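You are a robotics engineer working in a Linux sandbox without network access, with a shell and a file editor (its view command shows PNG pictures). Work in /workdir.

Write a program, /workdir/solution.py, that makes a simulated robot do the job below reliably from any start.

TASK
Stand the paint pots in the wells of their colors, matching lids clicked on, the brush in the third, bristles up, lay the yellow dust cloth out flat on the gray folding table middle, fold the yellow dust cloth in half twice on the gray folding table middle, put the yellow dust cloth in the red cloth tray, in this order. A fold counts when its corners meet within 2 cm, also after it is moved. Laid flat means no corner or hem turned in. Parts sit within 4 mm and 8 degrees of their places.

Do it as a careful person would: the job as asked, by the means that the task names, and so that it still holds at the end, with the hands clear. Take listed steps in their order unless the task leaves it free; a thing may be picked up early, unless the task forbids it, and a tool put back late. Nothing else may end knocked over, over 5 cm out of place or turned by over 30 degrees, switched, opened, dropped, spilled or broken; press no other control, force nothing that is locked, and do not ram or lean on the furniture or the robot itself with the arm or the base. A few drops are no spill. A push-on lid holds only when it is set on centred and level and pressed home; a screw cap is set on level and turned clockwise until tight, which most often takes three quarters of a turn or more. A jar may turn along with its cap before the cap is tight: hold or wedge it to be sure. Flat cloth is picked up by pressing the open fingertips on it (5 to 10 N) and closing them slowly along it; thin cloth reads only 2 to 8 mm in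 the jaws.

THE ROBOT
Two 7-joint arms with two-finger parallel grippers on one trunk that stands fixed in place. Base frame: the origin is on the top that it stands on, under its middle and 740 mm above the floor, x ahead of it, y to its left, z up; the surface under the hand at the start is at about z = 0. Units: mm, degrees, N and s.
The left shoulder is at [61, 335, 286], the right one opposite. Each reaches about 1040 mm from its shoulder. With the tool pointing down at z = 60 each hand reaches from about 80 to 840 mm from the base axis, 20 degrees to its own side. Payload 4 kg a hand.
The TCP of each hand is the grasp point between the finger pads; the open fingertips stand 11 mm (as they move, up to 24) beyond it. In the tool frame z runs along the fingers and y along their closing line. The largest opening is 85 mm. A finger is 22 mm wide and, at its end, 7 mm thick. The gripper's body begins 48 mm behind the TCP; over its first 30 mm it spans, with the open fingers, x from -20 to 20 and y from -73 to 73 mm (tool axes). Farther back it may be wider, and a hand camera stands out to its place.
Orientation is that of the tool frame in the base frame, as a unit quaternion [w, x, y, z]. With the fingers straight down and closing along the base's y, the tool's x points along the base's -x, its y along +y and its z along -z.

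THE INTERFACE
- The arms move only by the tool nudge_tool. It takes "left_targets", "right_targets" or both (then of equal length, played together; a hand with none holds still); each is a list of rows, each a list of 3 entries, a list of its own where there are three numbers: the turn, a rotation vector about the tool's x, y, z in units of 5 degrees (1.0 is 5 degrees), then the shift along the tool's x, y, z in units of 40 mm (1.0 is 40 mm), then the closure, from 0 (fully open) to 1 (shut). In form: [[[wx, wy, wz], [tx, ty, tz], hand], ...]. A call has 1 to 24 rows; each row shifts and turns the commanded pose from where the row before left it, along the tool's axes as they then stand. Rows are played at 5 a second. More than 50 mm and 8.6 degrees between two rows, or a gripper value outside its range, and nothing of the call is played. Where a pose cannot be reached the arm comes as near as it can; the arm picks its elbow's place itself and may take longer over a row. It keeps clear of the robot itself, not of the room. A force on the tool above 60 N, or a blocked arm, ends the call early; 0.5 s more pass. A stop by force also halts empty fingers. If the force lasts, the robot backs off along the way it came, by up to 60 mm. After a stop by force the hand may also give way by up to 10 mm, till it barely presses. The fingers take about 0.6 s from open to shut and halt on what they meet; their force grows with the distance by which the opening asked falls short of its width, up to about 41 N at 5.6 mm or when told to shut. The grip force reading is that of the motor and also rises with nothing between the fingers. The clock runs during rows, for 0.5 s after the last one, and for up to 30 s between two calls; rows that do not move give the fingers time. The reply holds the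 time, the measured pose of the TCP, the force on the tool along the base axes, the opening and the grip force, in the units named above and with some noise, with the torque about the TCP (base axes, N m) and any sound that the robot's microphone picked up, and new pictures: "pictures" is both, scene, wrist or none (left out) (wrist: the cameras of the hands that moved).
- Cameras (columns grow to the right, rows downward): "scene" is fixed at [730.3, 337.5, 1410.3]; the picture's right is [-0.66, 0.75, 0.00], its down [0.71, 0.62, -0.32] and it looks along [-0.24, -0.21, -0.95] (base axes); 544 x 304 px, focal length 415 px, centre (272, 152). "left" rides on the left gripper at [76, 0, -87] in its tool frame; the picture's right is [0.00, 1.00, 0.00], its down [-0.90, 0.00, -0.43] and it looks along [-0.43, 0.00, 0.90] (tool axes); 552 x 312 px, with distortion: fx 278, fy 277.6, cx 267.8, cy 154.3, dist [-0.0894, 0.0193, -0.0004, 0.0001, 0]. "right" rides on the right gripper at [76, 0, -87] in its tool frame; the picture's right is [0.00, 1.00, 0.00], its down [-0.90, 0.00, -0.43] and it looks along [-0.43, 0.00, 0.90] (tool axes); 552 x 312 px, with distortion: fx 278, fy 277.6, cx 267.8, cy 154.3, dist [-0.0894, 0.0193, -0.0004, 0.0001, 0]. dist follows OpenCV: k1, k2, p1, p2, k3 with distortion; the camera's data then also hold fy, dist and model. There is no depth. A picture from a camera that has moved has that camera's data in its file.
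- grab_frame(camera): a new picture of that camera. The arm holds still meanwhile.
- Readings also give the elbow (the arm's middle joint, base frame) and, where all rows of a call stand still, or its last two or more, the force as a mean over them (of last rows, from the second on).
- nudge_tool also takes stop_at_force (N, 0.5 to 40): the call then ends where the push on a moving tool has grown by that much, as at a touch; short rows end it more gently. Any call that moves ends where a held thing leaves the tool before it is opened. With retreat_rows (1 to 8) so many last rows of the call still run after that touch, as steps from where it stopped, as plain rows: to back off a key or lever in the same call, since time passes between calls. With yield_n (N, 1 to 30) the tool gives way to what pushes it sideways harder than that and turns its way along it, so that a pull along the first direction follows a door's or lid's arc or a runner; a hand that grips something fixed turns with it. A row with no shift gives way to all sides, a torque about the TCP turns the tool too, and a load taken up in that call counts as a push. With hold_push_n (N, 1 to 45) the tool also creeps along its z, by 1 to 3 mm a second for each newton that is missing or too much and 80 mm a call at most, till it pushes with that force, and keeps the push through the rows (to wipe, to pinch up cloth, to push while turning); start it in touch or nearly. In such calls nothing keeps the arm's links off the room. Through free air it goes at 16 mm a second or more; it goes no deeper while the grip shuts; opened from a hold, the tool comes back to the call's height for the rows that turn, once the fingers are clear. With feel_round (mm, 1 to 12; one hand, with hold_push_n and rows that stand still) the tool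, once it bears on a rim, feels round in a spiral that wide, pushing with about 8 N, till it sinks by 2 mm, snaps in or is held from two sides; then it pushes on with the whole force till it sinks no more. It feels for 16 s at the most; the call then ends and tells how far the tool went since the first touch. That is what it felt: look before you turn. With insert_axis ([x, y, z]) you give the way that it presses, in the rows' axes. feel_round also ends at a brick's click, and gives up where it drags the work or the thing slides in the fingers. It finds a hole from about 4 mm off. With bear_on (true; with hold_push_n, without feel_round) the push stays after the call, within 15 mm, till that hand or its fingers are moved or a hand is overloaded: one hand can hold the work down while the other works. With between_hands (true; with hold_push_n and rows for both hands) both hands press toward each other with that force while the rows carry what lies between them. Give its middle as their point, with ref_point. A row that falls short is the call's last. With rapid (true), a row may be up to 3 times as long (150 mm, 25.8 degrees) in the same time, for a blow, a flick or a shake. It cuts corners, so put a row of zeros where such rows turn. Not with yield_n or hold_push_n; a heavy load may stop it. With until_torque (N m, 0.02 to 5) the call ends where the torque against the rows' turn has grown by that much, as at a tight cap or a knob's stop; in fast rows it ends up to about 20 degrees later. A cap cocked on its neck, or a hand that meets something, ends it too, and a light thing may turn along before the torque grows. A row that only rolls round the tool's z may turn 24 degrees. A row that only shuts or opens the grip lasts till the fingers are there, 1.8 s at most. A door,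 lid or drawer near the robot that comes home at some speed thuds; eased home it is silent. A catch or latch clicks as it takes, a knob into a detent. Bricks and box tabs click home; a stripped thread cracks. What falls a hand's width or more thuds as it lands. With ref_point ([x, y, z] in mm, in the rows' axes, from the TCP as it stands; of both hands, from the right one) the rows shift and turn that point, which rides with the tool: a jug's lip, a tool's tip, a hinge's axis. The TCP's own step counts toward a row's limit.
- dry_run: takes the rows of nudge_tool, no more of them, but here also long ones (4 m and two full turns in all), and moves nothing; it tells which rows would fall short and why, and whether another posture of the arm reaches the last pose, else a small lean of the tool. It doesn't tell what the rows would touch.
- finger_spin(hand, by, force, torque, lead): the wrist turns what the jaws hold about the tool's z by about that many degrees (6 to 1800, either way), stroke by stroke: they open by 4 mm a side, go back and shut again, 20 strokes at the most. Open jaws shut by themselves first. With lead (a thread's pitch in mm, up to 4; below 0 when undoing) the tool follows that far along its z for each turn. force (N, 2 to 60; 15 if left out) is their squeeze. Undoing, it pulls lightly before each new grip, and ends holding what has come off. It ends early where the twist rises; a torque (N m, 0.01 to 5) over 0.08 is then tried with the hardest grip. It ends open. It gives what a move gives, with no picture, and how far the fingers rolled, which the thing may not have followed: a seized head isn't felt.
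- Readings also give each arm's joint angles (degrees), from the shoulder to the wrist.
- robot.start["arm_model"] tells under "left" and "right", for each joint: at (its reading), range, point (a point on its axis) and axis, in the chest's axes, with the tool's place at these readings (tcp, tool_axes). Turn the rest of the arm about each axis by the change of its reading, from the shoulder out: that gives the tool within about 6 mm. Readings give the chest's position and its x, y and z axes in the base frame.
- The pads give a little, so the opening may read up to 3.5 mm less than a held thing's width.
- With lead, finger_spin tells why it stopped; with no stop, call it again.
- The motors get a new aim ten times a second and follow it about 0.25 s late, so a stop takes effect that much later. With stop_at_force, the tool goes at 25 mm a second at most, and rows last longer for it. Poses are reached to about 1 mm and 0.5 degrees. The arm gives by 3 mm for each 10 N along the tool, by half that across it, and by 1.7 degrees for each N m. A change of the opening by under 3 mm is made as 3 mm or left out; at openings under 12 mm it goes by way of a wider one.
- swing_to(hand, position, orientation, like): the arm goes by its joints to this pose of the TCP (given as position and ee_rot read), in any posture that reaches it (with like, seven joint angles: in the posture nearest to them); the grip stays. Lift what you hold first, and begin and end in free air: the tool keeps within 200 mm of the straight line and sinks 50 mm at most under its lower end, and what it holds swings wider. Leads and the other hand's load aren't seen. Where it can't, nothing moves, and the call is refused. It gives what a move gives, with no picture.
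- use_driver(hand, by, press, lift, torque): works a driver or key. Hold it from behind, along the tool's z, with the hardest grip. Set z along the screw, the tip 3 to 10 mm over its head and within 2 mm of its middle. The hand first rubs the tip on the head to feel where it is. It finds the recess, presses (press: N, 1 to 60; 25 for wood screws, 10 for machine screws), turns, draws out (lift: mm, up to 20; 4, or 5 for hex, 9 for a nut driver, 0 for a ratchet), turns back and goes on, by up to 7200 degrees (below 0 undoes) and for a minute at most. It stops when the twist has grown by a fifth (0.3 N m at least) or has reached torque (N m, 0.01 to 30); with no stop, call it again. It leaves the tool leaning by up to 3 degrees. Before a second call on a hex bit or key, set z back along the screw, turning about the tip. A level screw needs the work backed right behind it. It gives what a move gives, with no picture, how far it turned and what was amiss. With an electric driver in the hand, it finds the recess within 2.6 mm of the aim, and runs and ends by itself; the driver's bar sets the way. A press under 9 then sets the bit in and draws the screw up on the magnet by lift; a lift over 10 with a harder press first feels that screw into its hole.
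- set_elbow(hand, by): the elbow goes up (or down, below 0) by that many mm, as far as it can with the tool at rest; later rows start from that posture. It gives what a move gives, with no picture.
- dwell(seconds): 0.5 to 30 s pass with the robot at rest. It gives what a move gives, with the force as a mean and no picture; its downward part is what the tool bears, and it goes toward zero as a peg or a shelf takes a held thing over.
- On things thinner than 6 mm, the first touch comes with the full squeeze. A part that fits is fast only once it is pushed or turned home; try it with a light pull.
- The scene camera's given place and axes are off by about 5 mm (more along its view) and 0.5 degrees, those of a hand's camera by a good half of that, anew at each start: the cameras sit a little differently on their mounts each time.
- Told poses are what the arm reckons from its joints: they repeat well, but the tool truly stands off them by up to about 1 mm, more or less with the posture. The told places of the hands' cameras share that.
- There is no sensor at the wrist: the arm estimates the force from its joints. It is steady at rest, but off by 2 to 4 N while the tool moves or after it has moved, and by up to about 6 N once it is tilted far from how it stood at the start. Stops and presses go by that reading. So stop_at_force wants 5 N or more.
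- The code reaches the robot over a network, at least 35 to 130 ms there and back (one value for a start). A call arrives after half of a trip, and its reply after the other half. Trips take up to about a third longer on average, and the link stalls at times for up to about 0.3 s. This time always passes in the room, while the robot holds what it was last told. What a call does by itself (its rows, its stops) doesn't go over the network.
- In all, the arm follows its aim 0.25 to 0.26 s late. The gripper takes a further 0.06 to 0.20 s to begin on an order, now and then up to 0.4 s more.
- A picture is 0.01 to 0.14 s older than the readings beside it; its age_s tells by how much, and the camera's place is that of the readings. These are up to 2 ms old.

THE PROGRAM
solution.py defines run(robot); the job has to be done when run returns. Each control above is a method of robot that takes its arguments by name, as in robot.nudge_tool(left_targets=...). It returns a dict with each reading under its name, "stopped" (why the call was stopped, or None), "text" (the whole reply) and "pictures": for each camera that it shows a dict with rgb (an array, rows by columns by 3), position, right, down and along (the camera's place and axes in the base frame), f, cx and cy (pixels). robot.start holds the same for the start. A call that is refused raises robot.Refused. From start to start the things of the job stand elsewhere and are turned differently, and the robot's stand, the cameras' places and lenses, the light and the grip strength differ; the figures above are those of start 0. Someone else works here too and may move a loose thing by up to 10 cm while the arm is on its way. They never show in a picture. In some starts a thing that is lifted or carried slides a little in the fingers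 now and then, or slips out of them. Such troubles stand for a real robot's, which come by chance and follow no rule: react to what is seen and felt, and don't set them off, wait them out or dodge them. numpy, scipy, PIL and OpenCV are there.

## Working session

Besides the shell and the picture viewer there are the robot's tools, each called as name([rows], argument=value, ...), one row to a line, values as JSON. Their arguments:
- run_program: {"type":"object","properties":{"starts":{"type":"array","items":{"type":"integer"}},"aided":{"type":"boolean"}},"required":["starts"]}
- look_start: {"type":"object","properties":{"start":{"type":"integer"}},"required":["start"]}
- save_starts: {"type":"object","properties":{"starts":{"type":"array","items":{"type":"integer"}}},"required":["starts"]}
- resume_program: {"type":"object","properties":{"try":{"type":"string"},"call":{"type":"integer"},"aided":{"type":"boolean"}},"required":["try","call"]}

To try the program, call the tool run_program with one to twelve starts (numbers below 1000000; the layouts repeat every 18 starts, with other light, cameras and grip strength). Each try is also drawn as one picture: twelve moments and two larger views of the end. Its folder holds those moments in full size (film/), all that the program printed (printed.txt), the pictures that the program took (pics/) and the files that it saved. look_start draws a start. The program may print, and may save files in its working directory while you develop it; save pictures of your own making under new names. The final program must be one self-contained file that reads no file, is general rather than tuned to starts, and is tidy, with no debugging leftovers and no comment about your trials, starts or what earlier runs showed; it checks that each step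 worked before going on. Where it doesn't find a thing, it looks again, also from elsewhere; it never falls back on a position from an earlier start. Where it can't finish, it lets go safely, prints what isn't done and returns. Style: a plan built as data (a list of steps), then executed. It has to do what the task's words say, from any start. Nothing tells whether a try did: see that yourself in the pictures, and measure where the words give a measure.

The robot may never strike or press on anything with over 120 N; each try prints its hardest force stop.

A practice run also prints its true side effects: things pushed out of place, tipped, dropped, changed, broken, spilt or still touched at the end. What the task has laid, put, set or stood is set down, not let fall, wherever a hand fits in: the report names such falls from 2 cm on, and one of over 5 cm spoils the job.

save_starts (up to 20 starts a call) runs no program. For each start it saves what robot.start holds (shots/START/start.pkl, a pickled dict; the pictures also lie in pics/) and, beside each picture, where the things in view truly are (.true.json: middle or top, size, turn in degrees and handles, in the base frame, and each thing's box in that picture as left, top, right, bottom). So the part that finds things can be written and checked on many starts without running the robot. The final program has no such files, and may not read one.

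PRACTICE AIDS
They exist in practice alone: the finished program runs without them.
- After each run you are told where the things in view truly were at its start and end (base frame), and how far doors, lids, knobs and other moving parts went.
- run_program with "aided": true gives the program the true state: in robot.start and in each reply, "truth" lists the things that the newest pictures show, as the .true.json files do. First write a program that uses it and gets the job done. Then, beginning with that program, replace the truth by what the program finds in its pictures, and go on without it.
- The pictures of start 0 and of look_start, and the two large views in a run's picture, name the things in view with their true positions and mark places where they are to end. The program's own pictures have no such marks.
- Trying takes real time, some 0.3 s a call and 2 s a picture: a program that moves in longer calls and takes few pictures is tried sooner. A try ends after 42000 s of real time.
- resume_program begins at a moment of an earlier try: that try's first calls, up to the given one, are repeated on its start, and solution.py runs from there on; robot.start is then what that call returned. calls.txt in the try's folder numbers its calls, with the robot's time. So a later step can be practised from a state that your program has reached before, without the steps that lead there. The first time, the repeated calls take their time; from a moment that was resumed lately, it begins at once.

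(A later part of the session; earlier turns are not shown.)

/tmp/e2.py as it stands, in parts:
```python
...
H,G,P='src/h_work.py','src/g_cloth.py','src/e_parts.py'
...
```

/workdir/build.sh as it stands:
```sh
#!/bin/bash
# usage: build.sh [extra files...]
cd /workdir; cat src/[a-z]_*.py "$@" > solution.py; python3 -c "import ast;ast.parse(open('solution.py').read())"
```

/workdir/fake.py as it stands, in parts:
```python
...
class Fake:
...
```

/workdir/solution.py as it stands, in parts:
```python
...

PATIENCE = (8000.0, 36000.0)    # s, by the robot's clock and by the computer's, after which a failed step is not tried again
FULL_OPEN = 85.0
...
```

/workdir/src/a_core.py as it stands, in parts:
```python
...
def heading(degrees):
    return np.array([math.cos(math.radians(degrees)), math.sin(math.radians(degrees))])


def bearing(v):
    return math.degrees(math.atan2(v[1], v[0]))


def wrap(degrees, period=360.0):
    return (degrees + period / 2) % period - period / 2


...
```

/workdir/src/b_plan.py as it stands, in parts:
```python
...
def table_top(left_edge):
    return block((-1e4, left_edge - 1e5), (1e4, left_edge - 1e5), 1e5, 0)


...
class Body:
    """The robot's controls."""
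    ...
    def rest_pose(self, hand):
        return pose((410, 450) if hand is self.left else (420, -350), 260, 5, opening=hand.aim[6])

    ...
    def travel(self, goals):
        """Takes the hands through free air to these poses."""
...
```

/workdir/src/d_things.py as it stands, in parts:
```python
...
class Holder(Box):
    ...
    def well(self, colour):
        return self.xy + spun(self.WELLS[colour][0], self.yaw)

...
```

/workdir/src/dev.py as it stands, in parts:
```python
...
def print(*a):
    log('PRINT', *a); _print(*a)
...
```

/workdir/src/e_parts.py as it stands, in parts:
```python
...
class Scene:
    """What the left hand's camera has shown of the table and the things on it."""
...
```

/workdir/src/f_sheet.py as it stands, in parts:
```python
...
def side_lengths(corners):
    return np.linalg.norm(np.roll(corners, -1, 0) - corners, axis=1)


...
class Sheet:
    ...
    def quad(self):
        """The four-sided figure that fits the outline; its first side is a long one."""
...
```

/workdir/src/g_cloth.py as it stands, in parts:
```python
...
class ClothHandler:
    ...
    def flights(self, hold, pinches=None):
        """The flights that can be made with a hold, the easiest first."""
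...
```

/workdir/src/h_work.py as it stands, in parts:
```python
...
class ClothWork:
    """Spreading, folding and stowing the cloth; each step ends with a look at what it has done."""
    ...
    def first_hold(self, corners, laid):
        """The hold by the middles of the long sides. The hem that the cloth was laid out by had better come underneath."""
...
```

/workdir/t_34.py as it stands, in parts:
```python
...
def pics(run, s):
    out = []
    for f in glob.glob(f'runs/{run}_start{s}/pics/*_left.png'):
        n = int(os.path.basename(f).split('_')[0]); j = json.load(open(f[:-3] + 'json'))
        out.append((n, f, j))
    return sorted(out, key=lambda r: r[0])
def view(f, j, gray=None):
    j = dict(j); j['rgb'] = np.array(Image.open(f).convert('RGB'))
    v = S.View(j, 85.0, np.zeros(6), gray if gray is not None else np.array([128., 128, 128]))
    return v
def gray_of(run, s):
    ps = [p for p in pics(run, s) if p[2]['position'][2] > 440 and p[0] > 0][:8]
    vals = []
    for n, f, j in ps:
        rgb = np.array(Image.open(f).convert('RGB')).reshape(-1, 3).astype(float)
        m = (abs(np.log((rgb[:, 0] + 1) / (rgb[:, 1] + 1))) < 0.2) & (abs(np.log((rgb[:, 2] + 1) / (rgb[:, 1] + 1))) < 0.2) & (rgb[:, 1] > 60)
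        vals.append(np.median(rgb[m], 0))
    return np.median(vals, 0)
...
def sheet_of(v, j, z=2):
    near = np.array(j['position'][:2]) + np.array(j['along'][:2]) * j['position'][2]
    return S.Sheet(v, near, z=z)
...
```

```bash
cd /workdir; cat > t_38.py <<'E'
import os; os.environ['OMP_NUM_THREADS']='1'
from t_34 import *
import dataclasses, types
from fake import Fake
M = vars(S)
for s in map(int, sys.argv[1:]):
    run = '034' if s < 310 else '035'
    g = gray_of(run, s); ps = pics(run, s); flat = None; k = 0
    r = Fake(s % 18, M); b = S.Body(r); sc = S.Scene(b); T = r.T; hc = np.array(T['pot holder']['centre'][:2]); sc.middle = hc - (400, 34); b.table = S.table_top(sc.middle[1] + 450)
    sc.holder.xy = hc; sc.tray.xy = np.array(T['red cloth tray']['centre'][:2]); sc.tray.yaw = T['red cloth tray']['yaw']
    for p in sc.parts.values(): p.xy = sc.holder.well(p.colour); p.foot = 47 if 'lid' in p.name else 5
    W = S.ClothWork(sc); H = W.handler
    b.travel({h: b.rest_pose(h) for h in b.hands})
    for n, f, j in ps:
        h = j['position'][2]
        if n < 140 or j['along'][2] > -0.97: continue
        if h > 440: flat = (n, f, j)
        if 350 < h < 370 and flat:
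            q = sheet_of(view(flat[1], flat[2], g), flat[2]).quad(); hq = sheet_of(view(f, j, g), j)
            n0, flat = flat[0], None
            if abs(S.side_lengths(q)[0] - 333) > 30: continue
            k += 1
            long = S.wrap(S.bearing(q[1] - q[0]), 180)
            out = []
            for course in (long, long + 180):
                fl = H.flights(W.first_hold(q, types.SimpleNamespace(course=course)))
                fw = [x for x in fl if S.heading(x.course) @ S.heading(-40) > -0.2][:1]; bw = [x for x in fl if S.heading(x.course) @ S.heading(-40) <= -0.2][:1]
                out.append(f'laid {S.wrap(course):4.0f}: ' + ' / '.join((f'{x[0].cost:4.1f} c{x[0].course:4.0f} t{S.wrap(x[0].course - S.bearing(x[0].ahead)):4.0f} {"ok" if x[0].ahead @ S.heading(course) > 0 else "RR"}' if x else '-') for x in (fw, bw)))
            qh = hq.quad()
            print(s, k, f'#{n0}', q.mean(0).round().astype(int), f'half long {S.wrap(S.bearing(qh[1] - qh[0]), 180):4.0f}', hq.centre.round().astype(int), '|', ' | '.join(out), flush=True)
E
python3 t_38.py 311 317 312 313 310 316 > v/p1.txt 2>&1 & python3 t_38.py 304 302 308 > v/p2.txt 2>&1; wait; cat v/p1.txt v/p2.txt
```

```text
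311 1 #264 [309  47] half long   61 [331  16] | laid  -89:  0.5 c -30 t  59 ok / - | laid   91:  4.8 c  60 t -31 ok /  1.9 c 120 t  29 ok
311 2 #493 [298  14] half long  -60 [247  17] | laid   60:  1.2 c  60 t   0 ok /  2.4 c  75 t  15 ok | laid -120:  1.6 c -60 t  60 ok /  6.9 c-150 t -30 ok
317 1 #320 [249  28] half long   60 [316 124] | laid   89:  8.6 c  60 t -30 ok /  8.8 c  75 t -15 ok | laid  -91:  4.1 c -45 t  45 ok / -
317 2 #667 [277 188] half long   90 [267  92] | laid  -30:  1.3 c -30 t  -1 ok / - | laid  150:  6.3 c -30 t  -1 RR / -
312 1 #230 [234  85] half long   60 [254 153] | laid  -37:  2.0 c -30 t   8 ok / - | laid  143:  7.5 c -30 t   8 RR / -
312 2 #452 [272  77] half long   60 [233 153] | laid   68:  7.4 c -60 t  54 RR /  5.2 c 135 t  69 ok | laid -112:  2.4 c -60 t  54 ok / -
313 1 #471 [266  61] half long   60 [254 153] | laid   89:  6.6 c -60 t  31 RR / - | laid  -91:  1.6 c -60 t  31 ok / -
313 2 #711 [232 101] half long   60 [255 152] | laid  -42:  1.7 c -30 t  12 ok / - | laid  138:  7.2 c -45 t  -3 RR / -
310 1 #230 [265  62] half long  -76 [238 121] | laid   17:  4.0 c  15 t  -0 ok / - | laid -163:  5.2 c -90 t  75 ok / -
316 1 #202 [254 100] half long   76 [267  68] | laid  -47:  0.5 c -30 t  16 ok / - | laid  133:  5.6 c -45 t   1 RR /  5.5 c 150 t  16 ok
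316 2 #556 [269  99] half long   75 [265  72] | laid  -45:  0.5 c -30 t  15 ok / - | laid  135:  5.6 c -45 t   0 RR /  5.4 c 150 t  15 ok
304 1 #351 [251 101] half long  -46 [248 130] | laid   45: 10.1 c  45 t   0 ok / - | laid -135: 11.3 c -60 t  75 ok / -
304 2 #946 [269 109] half long  -61 [239 153] | laid   32: 10.0 c  45 t  12 ok / - | laid -148: 11.3 c-120 t  27 ok / -
304 3 #1218 [234  12] half long  -45 [219  64] | laid   75: 14.2 c  45 t -28 ok / - | laid -105: 11.1 c -45 t  62 ok / -
302 1 #462 [249  70] half long   75 [232  70] | laid  -47:  1.0 c -30 t  18 ok / - | laid  133:  6.0 c -30 t  18 RR / -
302 2 #731 [247  95] half long    1 [262 109] | laid   44: 10.3 c  45 t  -1 ok / - | laid -136: 10.9 c -90 t  44 ok / -
302 3 #911 [253  82] half long   61 [284 130] | laid   64:  9.0 c -60 t  58 RR /  8.3 c 150 t  88 ok | laid -116:  3.4 c -60 t  58 ok / -
302 4 #1069 [290  63] half long  -46 [218  93] | laid   59:  3.8 c  45 t -13 ok / - | laid -121:  3.4 c -60 t  62 ok / -
308 1 #219 [208 100] half long   73 [228  78] | laid  -61: 11.2 c -15 t  45 ok / - | laid  119: 16.2 c -15 t  45 RR / -
308 2 #380 [226  42] half long   75 [227  75] | laid   75: 11.0 c -15 t  90 RR / - | laid -105:  6.0 c -15 t  90 ok / -
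308 3 #677 [212  96] half long   73 [229  77] | laid  -61: 10.8 c -15 t  46 ok / - | laid  119: 15.8 c -15 t  46 RR / -
308 4 #1127 [249  98] half long  -60 [229 126] | laid   30: 10.1 c  30 t   1 ok / - | laid -150: 15.1 c  30 t   1 RR / -
308 5 #1538 [212  92] half long   76 [226  76] | laid  -57: 11.5 c -15 t  42 ok / - | laid  123: 16.5 c -15 t  42 RR / -
```

```bash
cd /workdir; cp solution.py old/solution_final_long.py; sed 's/^PATIENCE = (8000.0, 36000.0)    #/PATIENCE = (8000.0, 7700.0)     #/' old/solution_final_long.py > solution.py; diff old/solution_final_long.py solution.py; python3 -c "import solution"
```

```text
14c14
< PATIENCE = (8000.0, 36000.0)    # s, by the robot's clock and by the computer's, after which a failed step is not tried again
---
> PATIENCE = (8000.0, 7700.0)     # s, by the robot's clock and by the computer's, after which a failed step is not tried again
```

run_program(starts=[320,321,322,323,324,325,326,327,328,329])

```text
start 320: the program ran to its end; ended at 882 s after 466 calls; force stops 0; side effects: none; picture: runs/036_start320/film.png
truly, at the start (base frame, mm): cream paint pot middle [520.0, 325.0, 25.0], turned 148.0 degrees; green paint pot middle [612.0, 319.0, 25.0], turned 138.0 degrees; stubby touch-up brush middle [430.0, 185.0, 46.0], turned -152.0 degrees; cream pot lid middle [524.0, 227.0, 7.0], turned -108.0 degrees; green pot lid middle [449.0, 115.0, 7.0], turned -173.0 degrees; yellow dust cloth middle [222.0, 102.0, 22.0], its own corners [[286.0, 146.0, 1.0], [184.0, 219.0, 14.0], [129.0, 52.0, 12.0], [291.0, -36.0, 1.0]], 29% lying open; gray folding table middle top [200.0, 100.0, 0.0], turned -180.0 degrees; red cloth tray inside top [529.0, -94.0, 4.0], turned 144.0 degrees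; red cloth tray middle [529.0, -94.0, 15.0], turned 144.0 degrees; pot holder middle [600.0, 134.0, 11.0], turned -180.0 degrees
truly, at the end (base frame, mm): cream paint pot middle [662.0, 124.0, 30.0], turned 149.0 degrees; green paint pot middle [596.0, 125.0, 30.0], turned 140.0 degrees; stubby touch-up brush middle [535.0, 126.0, 51.0], turned -145.0 degrees; cream pot lid middle [662.0, 124.0, 54.0], turned -65.0 degrees; green pot lid middle [596.0, 125.0, 54.0], turned -144.0 degrees; yellow dust cloth middle [544.0, -97.0, 10.0], its own corners [[531.0, 2.0, 7.0], [533.0, 0.0, 5.0], [539.0, 0.0, 5.0], [534.0, -1.0, 11.0]], 26% lying open; gray folding table middle top [200.0, 100.0, 0.0], turned -180.0 degrees; red cloth tray inside top [529.0, -94.0, 4.0], turned 144.0 degrees; red cloth tray middle [529.0, -94.0, 15.0], turned 144.0 degrees; shop rag middle [474.0, -552.0, 143.0], its own corners [[371.0, -485.0, 143.0], [377.0, -623.0, 143.0], [573.0, -615.0, 143.0], [567.0, -478.0, 145.0]], 100% lying open; pot holder middle [600.0, 134.0, 11.0], turned 180.0 degrees; glue gun trigger middle [267.0, -644.0, 162.0], slid to -0.0 (shut 0.0, open 12.0); hot glue gun middle [284.0, -674.0, 162.0], turned 90.0 degrees
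truly, parts that move: glue gun trigger slides from 0 (shut) to 12 (open) mm: -0 at the start, -0 to -0 on the way, -0 at the end
fold the cloth in half again: the second fold is not true
all done

start 321: the program ran to its end; ended at 1436 s after 660 calls; force stops 0; side effects: none; picture: runs/036_start321/film.png
truly, at the start (base frame, mm): cream paint pot middle [265.0, 387.0, 25.0], turned -178.0 degrees; green paint pot middle [432.0, 110.0, 25.0], turned 92.0 degrees; stubby touch-up brush middle [453.0, 203.0, 46.0], turned -151.0 degrees; cream pot lid middle [550.0, 287.0, 7.0], turned 173.0 degrees; green pot lid middle [470.0, 502.0, 7.0], turned -127.0 degrees; yellow dust cloth middle [174.0, 125.0, 24.0], its own corners [[189.0, 202.0, 1.0], [76.0, 198.0, 15.0], [125.0, 39.0, 14.0], [312.0, 70.0, 1.0]], 29% lying open; gray folding table middle top [200.0, 150.0, 0.0], turned -180.0 degrees; red cloth tray inside top [489.0, -58.0, 4.0], turned -167.0 degrees; red cloth tray middle [489.0, -58.0, 15.0], turned -167.0 degrees; pot holder middle [600.0, 184.0, 11.0], turned -180.0 degrees
truly, at the end (base frame, mm): stubby touch-up brush middle [536.0, 176.0, 51.0], turned -148.0 degrees; cream pot lid middle [663.0, 176.0, 54.0], turned -151.0 degrees; green pot lid middle [597.0, 176.0, 54.0], turned -135.0 degrees; yellow dust cloth middle [226.0, 99.0, 6.0], its own corners [[117.0, 107.0, 7.0], [127.0, 102.0, 1.0], [130.0, 114.0, 1.0], [128.0, 119.0, 8.0]], 28% lying open; gray folding table middle top [200.0, 150.0, 0.0], turned -180.0 degrees; red cloth tray inside top [490.0, -61.0, 4.0], turned -166.0 degrees; shop rag middle [474.0, -502.0, 143.0], its own corners [[371.0, -435.0, 143.0], [377.0, -573.0, 143.0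], [573.0, -565.0, 143.0], [567.0, -428.0, 145.0]], 100% lying open; glue gun trigger middle [267.0, -594.0, 162.0], slid to -0.0 (shut 0.0, open 12.0); hot glue gun middle [284.0, -624.0, 162.0], turned 90.0 degrees; glue gun cord middle [414.0, -704.0, 161.0]; red cloth tray middle [490.0, -61.0, 15.0], turned -166.0 degrees
truly, parts that move: glue gun trigger slides from 0 (shut) to 12 (open) mm: -0 at the start, -0 to -0 on the way, -0 at the end
fold the cloth in half again: the second fold is not true
fold the cloth in half again: the second fold is not true
not done: fold the cloth in half again; put the cloth in the tray

start 322: the program ran to its end; ended at 963 s after 514 calls; force stops 0; side effects: none; picture: runs/036_start322/film.png
truly, at the start (base frame, mm): cream paint pot middle [508.0, 444.0, 25.0], turned -137.0 degrees; green paint pot middle [653.0, 360.0, 25.0], turned -140.0 degrees; stubby touch-up brush middle [448.0, 133.0, 46.0], turned -179.0 degrees; cream pot lid middle [628.0, 248.0, 7.0], turned -55.0 degrees; green pot lid middle [432.0, 301.0, 7.0], turned -27.0 degrees; yellow dust cloth middle [199.0, 114.0, 21.0], its own corners [[241.0, 183.0, 1.0], [92.0, 144.0, 1.0], [144.0, 35.0, 2.0], [263.0, 131.0, 10.0]], 30% lying open; gray folding table middle top [200.0, 100.0, 0.0], turned 180.0 degrees; red cloth tray inside top [479.0, -101.0, 4.0], turned 164.0 degrees; red cloth tray middle [479.0, -101.0, 15.0], turned 164.0 degrees; pot holder middle [600.0, 134.0, 11.0], turned 180.0 degrees
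truly, at the end (base frame, mm): cream paint pot middle [663.0, 125.0, 30.0], turned -136.0 degrees; stubby touch-up brush middle [535.0, 125.0, 51.0], turned 179.0 degrees; cream pot lid middle [663.0, 125.0, 54.0], turned -61.0 degrees; green pot lid middle [597.0, 126.0, 54.0], turned -22.0 degrees; yellow dust cloth middle [479.0, -100.0, 8.0], its own corners [[572.0, -69.0, 5.0], [564.0, -57.0, 13.0], [567.0, -59.0, 12.0], [567.0, -59.0, 10.0]], 26% lying open; gray folding table middle top [200.0, 100.0, 0.0], turned 180.0 degrees; red cloth tray inside top [479.0, -101.0, 4.0], turned 164.0 degrees; red cloth tray middle [479.0, -101.0, 15.0], turned 164.0 degrees; shop rag middle [473.0, -552.0, 143.0], its own corners [[370.0, -485.0, 143.0], [376.0, -623.0, 143.0], [573.0, -615.0, 143.0], [567.0, -478.0, 145.0]], 100% lying open; glue gun trigger middle [267.0, -644.0, 162.0], slid to -0.0 (shut 0.0, open 12.0); hot glue gun middle [284.0, -674.0, 162.0], turned 90.0 degrees; pot holder middle [601.0, 134.0, 11.0], turned -180.0 degrees
truly, parts that move: glue gun trigger slides from 0 (shut) to 12 (open) mm: -0 at the start, -0 to -0 on the way, -0 at the end
all done

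start 323: the program ran to its end; ended at 500 s after 290 calls; force stops 0; side effects: none; picture: runs/036_start323/film.png
truly, at the start (base frame, mm): cream paint pot middle [489.0, 180.0, 25.0], turned -178.0 degrees; green paint pot middle [454.0, 442.0, 25.0], turned 85.0 degrees; stubby touch-up brush middle [502.0, 97.0, 46.0], turned 153.0 degrees; cream pot lid middle [602.0, 351.0, 7.0], turned 41.0 degrees; green pot lid middle [513.0, 289.0, 7.0], turned 9.0 degrees; yellow dust cloth middle [216.0, 63.0, 19.0], its own corners [[274.0, 103.0, 1.0], [154.0, 156.0, 1.0], [104.0, 18.0, 3.0], [307.0, -66.0, 1.0]], 34% lying open; gray folding table middle top [250.0, 100.0, 0.0], turned 180.0 degrees; red cloth tray inside top [537.0, -74.0, 4.0], turned 155.0 degrees; red cloth tray middle [537.0, -74.0, 15.0], turned 155.0 degrees; pot holder middle [650.0, 134.0, 11.0], turned 180.0 degrees
truly, at the end (base frame, mm): cream paint pot middle [712.0, 127.0, 30.0], turned -173.0 degrees; green paint pot middle [645.0, 127.0, 30.0], turned 76.0 degrees; stubby touch-up brush middle [585.0, 125.0, 51.0], turned 152.0 degrees; cream pot lid middle [712.0, 127.0, 54.0], turned 39.0 degrees; green pot lid middle [645.0, 127.0, 54.0], turned 14.0 degrees; yellow dust cloth middle [555.0, -76.0, 9.0], its own corners [[530.0, 17.0, 5.0], [527.0, 13.0, 11.0], [522.0, 16.0, 9.0], [525.0, 16.0, 8.0]], 26% lying open; gray folding table middle top [250.0, 100.0, 0.0], turned 180.0 degrees; red cloth tray inside top [537.0, -74.0, 4.0], turned 155.0 degrees; red cloth tray middle [537.0, -74.0, 15.0], turned 155.0 degrees; shop rag middle [523.0, -552.0, 143.0], its own corners [[420.0, -485.0, 143.0], [426.0, -623.0, 143.0], [623.0, -615.0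, 143.0], [617.0, -478.0, 145.0]], 100% lying open; pot holder middle [651.0, 134.0, 11.0], turned 180.0 degrees; glue gun trigger middle [317.0, -644.0, 162.0], slid to -0.0 (shut 0.0, open 12.0); hot glue gun middle [334.0, -674.0, 162.0], turned 90.0 degrees
truly, parts that move: glue gun trigger slides from 0 (shut) to 12 (open) mm: -0 at the start, -0 to -0 on the way, -0 at the end
green pot: the green pot slipped from the fingers
all done

start 324: the program ran to its end; ended at 1606 s after 818 calls; force stops 0; side effects: none; picture: runs/036_start324/film.png
truly, at the start (base frame, mm): cream paint pot middle [584.0, 293.0, 25.0], turned 178.0 degrees; green paint pot middle [469.0, 229.0, 25.0], turned 10.0 degrees; stubby touch-up brush middle [456.0, 111.0, 46.0], turned -176.0 degrees; cream pot lid middle [551.0, 454.0, 7.0], turned -146.0 degrees; green pot lid middle [432.0, 329.0, 7.0], turned -97.0 degrees; yellow dust cloth middle [228.0, 26.0, 18.0], its own corners [[260.0, 78.0, 1.0], [122.0, 89.0, 7.0], [182.0, -81.0, 1.0], [369.0, -51.0, 1.0]], 33% lying open; gray folding table middle top [200.0, 100.0, 0.0], turned 180.0 degrees; red cloth tray inside top [512.0, -107.0, 4.0], turned -164.0 degrees; red cloth tray middle [512.0, -107.0, 15.0], turned -164.0 degrees; pot holder middle [600.0, 134.0, 11.0], turned 180.0 degrees
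truly, at the end (base frame, mm): cream pot lid middle [661.0, 124.0, 54.0], turned -146.0 degrees; green pot lid middle [596.0, 125.0, 54.0], turned -97.0 degrees; yellow dust cloth middle [207.0, 42.0, 7.0], its own corners [[130.0, 46.0, 3.0], [128.0, 62.0, 3.0], [106.0, 68.0, 11.0], [114.0, 62.0, 1.0]], 27% lying open; gray folding table middle top [200.0, 100.0, 0.0], turned 180.0 degrees; red cloth tray inside top [515.0, -112.0, 4.0], turned -162.0 degrees; shop rag middle [473.0, -552.0, 143.0], its own corners [[370.0, -485.0, 143.0], [376.0, -623.0, 143.0], [573.0, -615.0, 143.0], [567.0, -478.0, 145.0]], 100% lying open; glue gun trigger middle [267.0, -644.0, 162.0], slid to -0.0 (shut 0.0, open 12.0); red cloth tray middle [515.0, -112.0, 15.0], turned -162.0 degrees; hot glue gun middle [284.0, -674.0, 162.0], turned 90.0 degrees; pot holder middle [600.0, 134.0, 11.0], turned 180.0 degrees; glue gun cord middle [414.0, -754.0, 161.0]
truly, parts that move: glue gun trigger slides from 0 (shut) to 12 (open) mm: -0 at the start, -0 to -0 on the way, -0 at the end
fold the cloth in half again: the second fold is not true
put the cloth in the tray: the fingers did not take all four layers
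not done: put the cloth in the tray

start 325: the program ran to its end; ended at 1437 s after 730 calls; force stops 0; side effects: none; picture: runs/036_start325/film.png
truly, at the start (base frame, mm): cream paint pot middle [561.0, 241.0, 25.0], turned -164.0 degrees; green paint pot middle [575.0, 332.0, 25.0], turned 8.0 degrees; stubby touch-up brush middle [436.0, 114.0, 46.0], turned 163.0 degrees; cream pot lid middle [421.0, 229.0, 7.0], turned 91.0 degrees; green pot lid middle [471.0, 317.0, 7.0], turned 130.0 degrees; yellow dust cloth middle [276.0, 95.0, 21.0], its own corners [[304.0, 162.0, 1.0], [173.0, 184.0, 11.0], [199.0, -11.0, 3.0], [414.0, 54.0, 1.0]], 32% lying open; gray folding table middle top [200.0, 100.0, 0.0], turned -180.0 degrees; red cloth tray inside top [490.0, -77.0, 4.0], turned 152.0 degrees; red cloth tray middle [490.0, -77.0, 15.0], turned 152.0 degrees; pot holder middle [600.0, 134.0, 11.0], turned -180.0 degrees
truly, at the end (base frame, mm): cream paint pot middle [663.0, 125.0, 30.0], turned -169.0 degrees; green paint pot middle [595.0, 125.0, 30.0], turned 8.0 degrees; stubby touch-up brush middle [537.0, 125.0, 51.0], turned 164.0 degrees; cream pot lid middle [663.0, 125.0, 54.0], turned 93.0 degrees; green pot lid middle [595.0, 125.0, 54.0], turned 133.0 degrees; yellow dust cloth middle [507.0, -79.0, 9.0], its own corners [[498.0, 17.0, 12.0], [486.0, 13.0, 19.0], [481.0, 16.0, 12.0], [491.0, 18.0, 13.0]], 28% lying open; gray folding table middle top [200.0, 100.0, 0.0], turned -180.0 degrees; red cloth tray inside top [492.0, -79.0, 4.0], turned 153.0 degrees; red cloth tray middle [492.0, -79.0, 15.0], turned 153.0 degrees; shop rag middle [474.0, -552.0, 143.0], its own corners [[371.0, -485.0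, 143.0], [377.0, -623.0, 143.0], [573.0, -615.0, 143.0], [567.0, -478.0, 145.0]], 100% lying open; pot holder middle [601.0, 134.0, 11.0], turned 180.0 degrees; glue gun trigger middle [267.0, -644.0, 162.0], slid to -0.0 (shut 0.0, open 12.0); hot glue gun middle [284.0, -674.0, 162.0], turned 90.0 degrees
truly, parts that move: glue gun trigger slides from 0 (shut) to 12 (open) mm: -0 at the start, -0 to -0 on the way, -0 at the end
fold the cloth in half again: the second fold is not true
fold the cloth in half again: the second fold is not true
all done

start 326: the program ran to its end; ended at 635 s after 361 calls; force stops 0; side effects: none; picture: runs/036_start326/film.png
truly, at the start (base frame, mm): cream paint pot middle [397.0, 222.0, 25.0], turned -90.0 degrees; green paint pot middle [470.0, 255.0, 25.0], turned -31.0 degrees; stubby touch-up brush middle [395.0, 141.0, 46.0], turned -159.0 degrees; cream pot lid middle [440.0, 340.0, 7.0], turned 50.0 degrees; green pot lid middle [337.0, 314.0, 7.0], turned 76.0 degrees; yellow dust cloth middle [203.0, 98.0, 17.0], its own corners [[250.0, 155.0, 1.0], [116.0, 188.0, 1.0], [115.0, 32.0, 1.0], [340.0, 14.0, 15.0]], 36% lying open; gray folding table middle top [150.0, 100.0, 0.0], turned -180.0 degrees; red cloth tray inside top [497.0, -89.0, 4.0], turned -153.0 degrees; red cloth tray middle [497.0, -89.0, 15.0], turned -153.0 degrees; pot holder middle [550.0, 134.0, 11.0], turned -180.0 degrees
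truly, at the end (base frame, mm): cream paint pot middle [610.0, 126.0, 30.0], turned -122.0 degrees; stubby touch-up brush middle [484.0, 125.0, 51.0], turned -158.0 degrees; cream pot lid middle [610.0, 126.0, 54.0], turned 49.0 degrees; green pot lid middle [547.0, 127.0, 54.0], turned 79.0 degrees; yellow dust cloth middle [504.0, -79.0, 7.0], its own corners [[536.0, 16.0, 9.0], [534.0, 17.0, 7.0], [539.0, 10.0, 5.0], [540.0, 9.0, 11.0]], 27% lying open; gray folding table middle top [150.0, 100.0, 0.0], turned -180.0 degrees; red cloth tray inside top [497.0, -89.0, 4.0], turned -153.0 degrees; red cloth tray middle [497.0, -89.0, 15.0], turned -153.0 degrees; shop rag middle [424.0, -552.0, 143.0], its own corners [[321.0, -485.0, 143.0], [327.0, -623.0, 143.0], [523.0, -615.0, 143.0], [517.0, -478.0, 145.0]], 100% lying open; pot holder middle [551.0, 134.0, 11.0], turned 180.0 degrees; glue gun trigger middle [217.0, -644.0, 162.0], slid to -0.0 (shut 0.0, open 12.0); hot glue gun middle [234.0, -674.0, 162.0], turned 90.0 degrees
truly, parts that move: glue gun trigger slides from 0 (shut) to 12 (open) mm: -0 at the start, -0 to -0 on the way, -0 at the end
all done

start 327: the program ran to its end; ended at 587 s after 341 calls; force stops 0; side effects: none; picture: runs/036_start327/film.png
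truly, at the start (base frame, mm): cream paint pot middle [507.0, 161.0, 25.0], turned -177.0 degrees; green paint pot middle [485.0, 370.0, 25.0], turned 168.0 degrees; stubby touch-up brush middle [471.0, 43.0, 46.0], turned 165.0 degrees; cream pot lid middle [535.0, 293.0, 7.0], turned 157.0 degrees; green pot lid middle [651.0, 368.0, 7.0], turned 125.0 degrees; yellow dust cloth middle [299.0, -15.0, 22.0], its own corners [[340.0, 35.0, 1.0], [207.0, 53.0, 1.0], [223.0, -98.0, 2.0], [419.0, -72.0, 36.0]], 32% lying open; gray folding table middle top [250.0, 50.0, 0.0], turned 180.0 degrees; red cloth tray inside top [528.0, -96.0, 4.0], turned 177.0 degrees; red cloth tray middle [528.0, -96.0, 15.0], turned 177.0 degrees; pot holder middle [650.0, 84.0, 11.0], turned 180.0 degrees
truly, at the end (base frame, mm): stubby touch-up brush middle [585.0, 77.0, 51.0], turned 170.0 degrees; cream pot lid middle [711.0, 75.0, 54.0], turned 162.0 degrees; green pot lid middle [646.0, 75.0, 54.0], turned 122.0 degrees; yellow dust cloth middle [541.0, -92.0, 9.0], its own corners [[616.0, -28.0, 9.0], [616.0, -34.0, 7.0], [622.0, -35.0, 5.0], [618.0, -48.0, 13.0]], 26% lying open; gray folding table middle top [250.0, 50.0, 0.0], turned 180.0 degrees; red cloth tray inside top [528.0, -96.0, 4.0], turned 177.0 degrees; red cloth tray middle [528.0, -96.0, 15.0], turned 177.0 degrees; shop rag middle [523.0, -602.0, 143.0], its own corners [[420.0, -535.0, 143.0], [426.0, -673.0, 143.0], [623.0, -665.0, 143.0], [617.0, -528.0, 145.0]], 100% lying open; pot holder middle [651.0, 83.0, 11.0], turned 180.0 degrees; hot glue gun middle [334.0, -724.0, 162.0], turned 90.0 degrees
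all done

start 328: the program ran to its end; ended at 625 s after 356 calls; force stops 0; side effects: none; picture: runs/036_start328/film.png
truly, at the start (base frame, mm): cream paint pot middle [623.0, 383.0, 25.0], turned 22.0 degrees; green paint pot middle [291.0, 362.0, 25.0], turned -105.0 degrees; stubby touch-up brush middle [427.0, 136.0, 46.0], turned 159.0 degrees; cream pot lid middle [462.0, 297.0, 7.0], turned -90.0 degrees; green pot lid middle [458.0, 447.0, 7.0], turned 153.0 degrees; yellow dust cloth middle [247.0, 175.0, 22.0], its own corners [[306.0, 220.0, 1.0], [190.0, 243.0, 1.0], [138.0, 98.0, 2.0], [353.0, 108.0, 1.0]], 31% lying open; gray folding table middle top [200.0, 150.0, 0.0], turned 180.0 degrees; red cloth tray inside top [605.0, 20.0, 4.0], turned 180.0 degrees; red cloth tray middle [605.0, 20.0, 15.0], turned 180.0 degrees; pot holder middle [600.0, 184.0, 11.0], turned 180.0 degrees
truly, at the end (base frame, mm): cream paint pot middle [662.0, 176.0, 30.0], turned 17.0 degrees; green paint pot middle [597.0, 174.0, 30.0], turned -113.0 degrees; stubby touch-up brush middle [537.0, 176.0, 51.0], turned 156.0 degrees; cream pot lid middle [662.0, 176.0, 54.0], turned -85.0 degrees; green pot lid middle [597.0, 174.0, 54.0], turned 152.0 degrees; yellow dust cloth middle [604.0, 24.0, 9.0], its own corners [[684.0, 83.0, 5.0], [678.0, 82.0, 10.0], [677.0, 88.0, 8.0], [675.0, 86.0, 6.0]], 26% lying open; red cloth tray inside top [605.0, 20.0, 4.0], turned 180.0 degrees; red cloth tray middle [605.0, 20.0, 15.0], turned 180.0 degrees; shop rag middle [473.0, -502.0, 143.0], its own corners [[370.0, -435.0, 143.0], [376.0, -573.0, 143.0], [573.0, -565.0, 143.0], [567.0, -428.0, 145.0]], 100% lying open; pot holder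 middle [601.0, 184.0, 11.0], turned -180.0 degrees; glue gun trigger middle [267.0, -594.0, 162.0], slid to -0.0 (shut 0.0, open 12.0); hot glue gun middle [284.0, -624.0, 162.0], turned 90.0 degrees
truly, parts that move: glue gun trigger slides from 0 (shut) to 12 (open) mm: -0 at the start, -0 to -0 on the way, -0 at the end
all done

start 329: the program ran to its end; ended at 528 s after 308 calls; force stops 0; side effects: none; picture: runs/036_start329/film.png
truly, at the start (base frame, mm): cream paint pot middle [645.0, 364.0, 25.0], turned 3.0 degrees; green paint pot middle [636.0, 174.0, 25.0], turned -71.0 degrees; stubby touch-up brush middle [504.0, 130.0, 46.0], turned -176.0 degrees; cream pot lid middle [628.0, 258.0, 7.0], turned -178.0 degrees; green pot lid middle [415.0, 322.0, 7.0], turned 129.0 degrees; yellow dust cloth middle [239.0, -48.0, 25.0], its own corners [[271.0, 24.0, 1.0], [135.0, -8.0, 1.0], [191.0, -119.0, 2.0], [361.0, -88.0, 1.0]], 26% lying open; gray folding table middle top [250.0, 50.0, 0.0], turned 180.0 degrees; red cloth tray inside top [621.0, -118.0, 4.0], turned -156.0 degrees; red cloth tray middle [621.0, -118.0, 15.0], turned -156.0 degrees; pot holder middle [650.0, 84.0, 11.0], turned 180.0 degrees
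truly, at the end (base frame, mm): green paint pot middle [646.0, 75.0, 30.0], turned -25.0 degrees; stubby touch-up brush middle [586.0, 75.0, 51.0], turned 179.0 degrees; cream pot lid middle [712.0, 77.0, 54.0], turned -171.0 degrees; green pot lid middle [646.0, 75.0, 54.0], turned 130.0 degrees; yellow dust cloth middle [626.0, -104.0, 10.0], its own corners [[540.0, -58.0, 5.0], [542.0, -60.0, 11.0], [535.0, -63.0, 8.0], [539.0, -65.0, 6.0]], 26% lying open; gray folding table middle top [250.0, 50.0, 0.0], turned 180.0 degrees; red cloth tray inside top [621.0, -118.0, 4.0], turned -156.0 degrees; red cloth tray middle [621.0, -118.0, 15.0], turned -156.0 degrees; pot holder middle [651.0, 84.0, 11.0], turned 180.0 degrees; shop rag middle [523.0, -602.0, 143.0], its own corners [[420.0, -535.0, 143.0], [426.0, -673.0, 143.0], [623.0, -665.0, 143.0], [617.0, -528.0, 145.0]], 100% lying open; hot glue gun middle [334.0, -724.0, 162.0], turned 90.0 degrees
all done
```

```bash
cd /workdir; cp old/solution_final_long.py solution.py; python3 -c "import solution; print(solution.PATIENCE)"; diff runs/036_start320/solution.py solution.py
python3 - <<'E'
import numpy as np, itertools
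C={320:[[531,2,7],[533,0,5],[539,0,5],[534,-1,11]],321:[[117,107,7],[127,102,1],[130,114,1],[128,119,8]],322:[[572,-69,5],[564,-57,13],[567,-59,12],[567,-59,10]],323:[[530,17,5],[527,13,11],[522,16,9],[525,16,8]],324:[[130,46,3],[128,62,3],[106,68,11],[114,62,1]],325:[[498,17,12],[486,13,19],[481,16,12],[491,18,13]],326:[[536,16,9],[534,17,7],[539,10,5],[540,9,11]],327:[[616,-28,9],[616,-34,7],[622,-35,5],[618,-48,13]],328:[[684,83,5],[678,82,10],[677,88,8],[675,86,6]],329:[[540,-58,5],[542,-60,11],[535,-63,8],[539,-65,6]]}
for s,c in C.items(): print(s, round(max(np.linalg.norm(np.subtract(a,b)) for a,b in itertools.combinations(c,2)),1))
E
timeout 60 python3 t_34b.py 036 v/d.png 320 321 322 323 324 325 326 327 328 329; grep -n "open(\|pickle\|truth" solution.py | head
```

```text
(8000.0, 36000.0)
14c14
< PATIENCE = (8000.0, 7700.0)     # s, by the robot's clock and by the computer's, after which a failed step is not tried again
---
> PATIENCE = (8000.0, 36000.0)    # s, by the robot's clock and by the computer's, after which a failed step is not tried again
320 8.5
321 18.4
322 16.5
323 9.0
324 33.5
325 17.0
326 10.8
327 20.5
328 9.5
329 8.2
```

View /workdir/v/d.png

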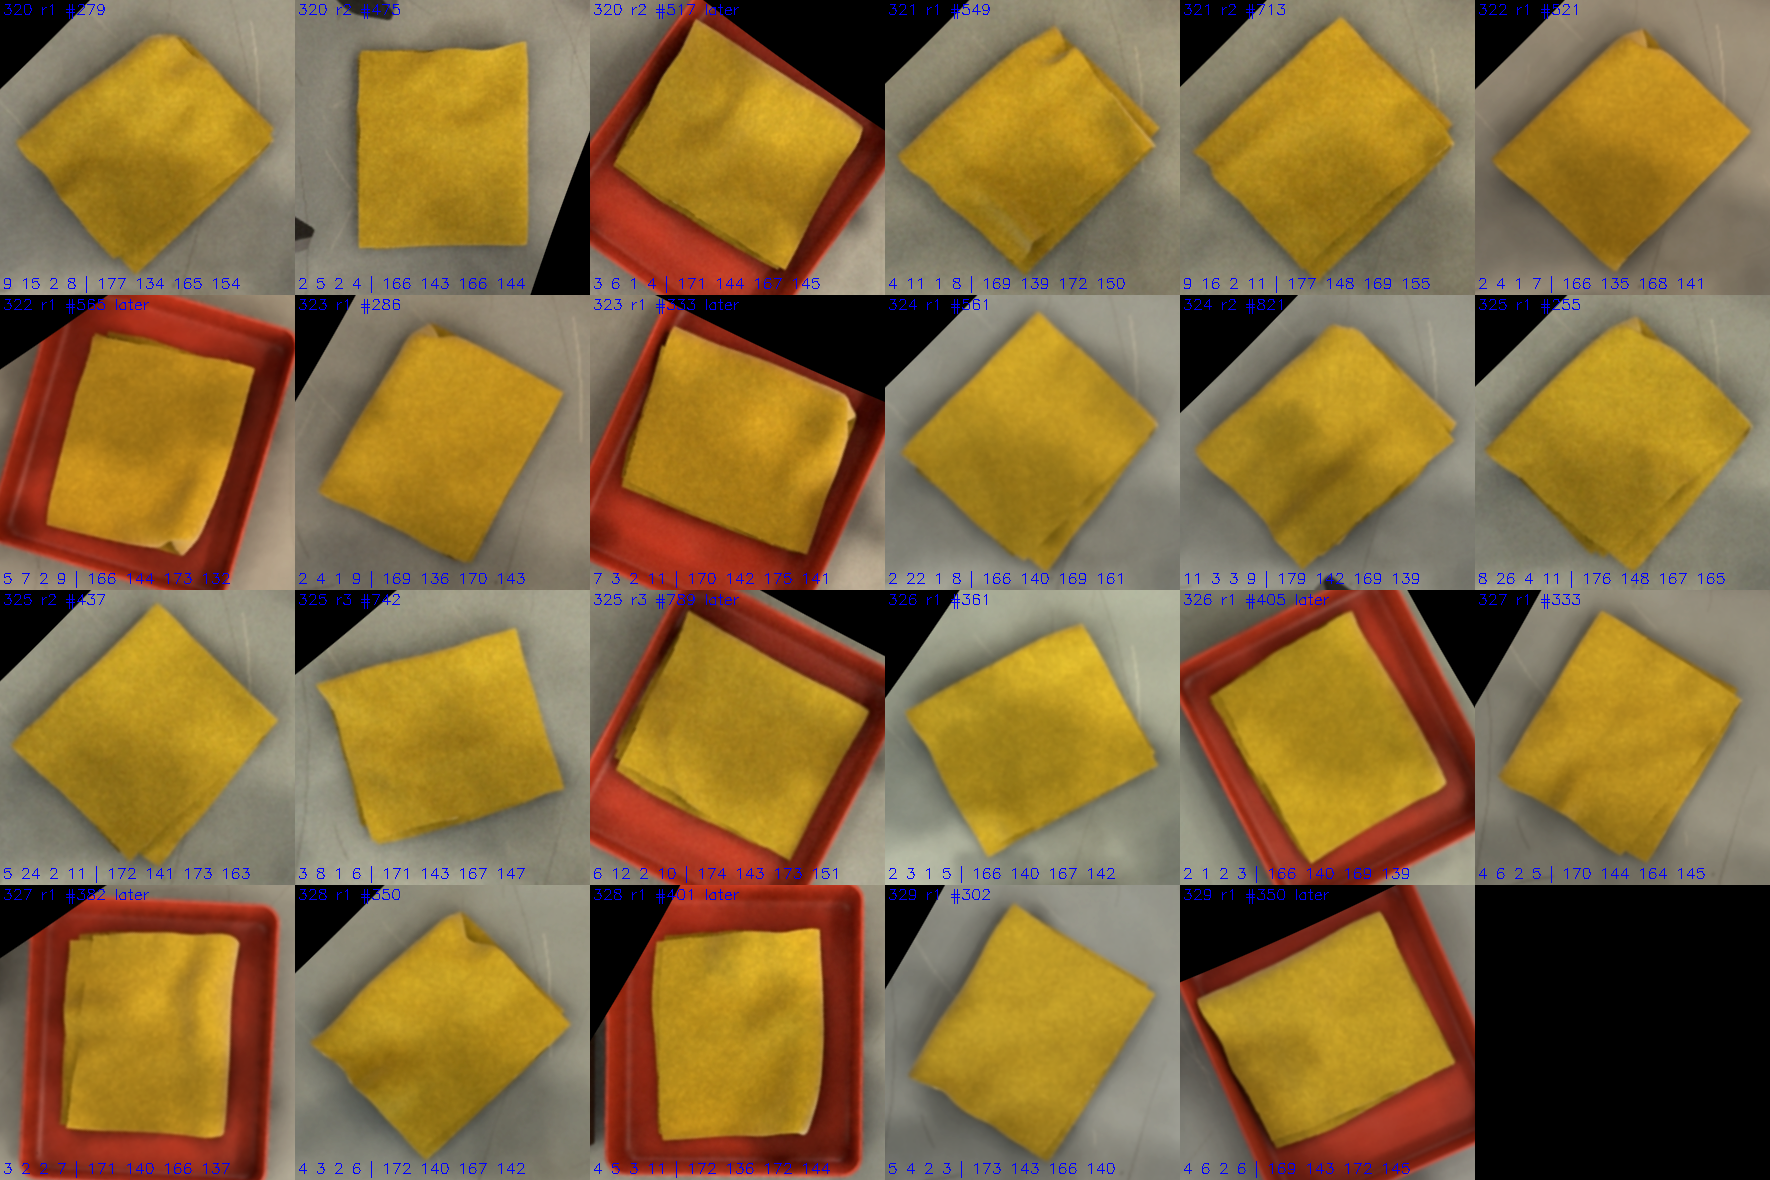

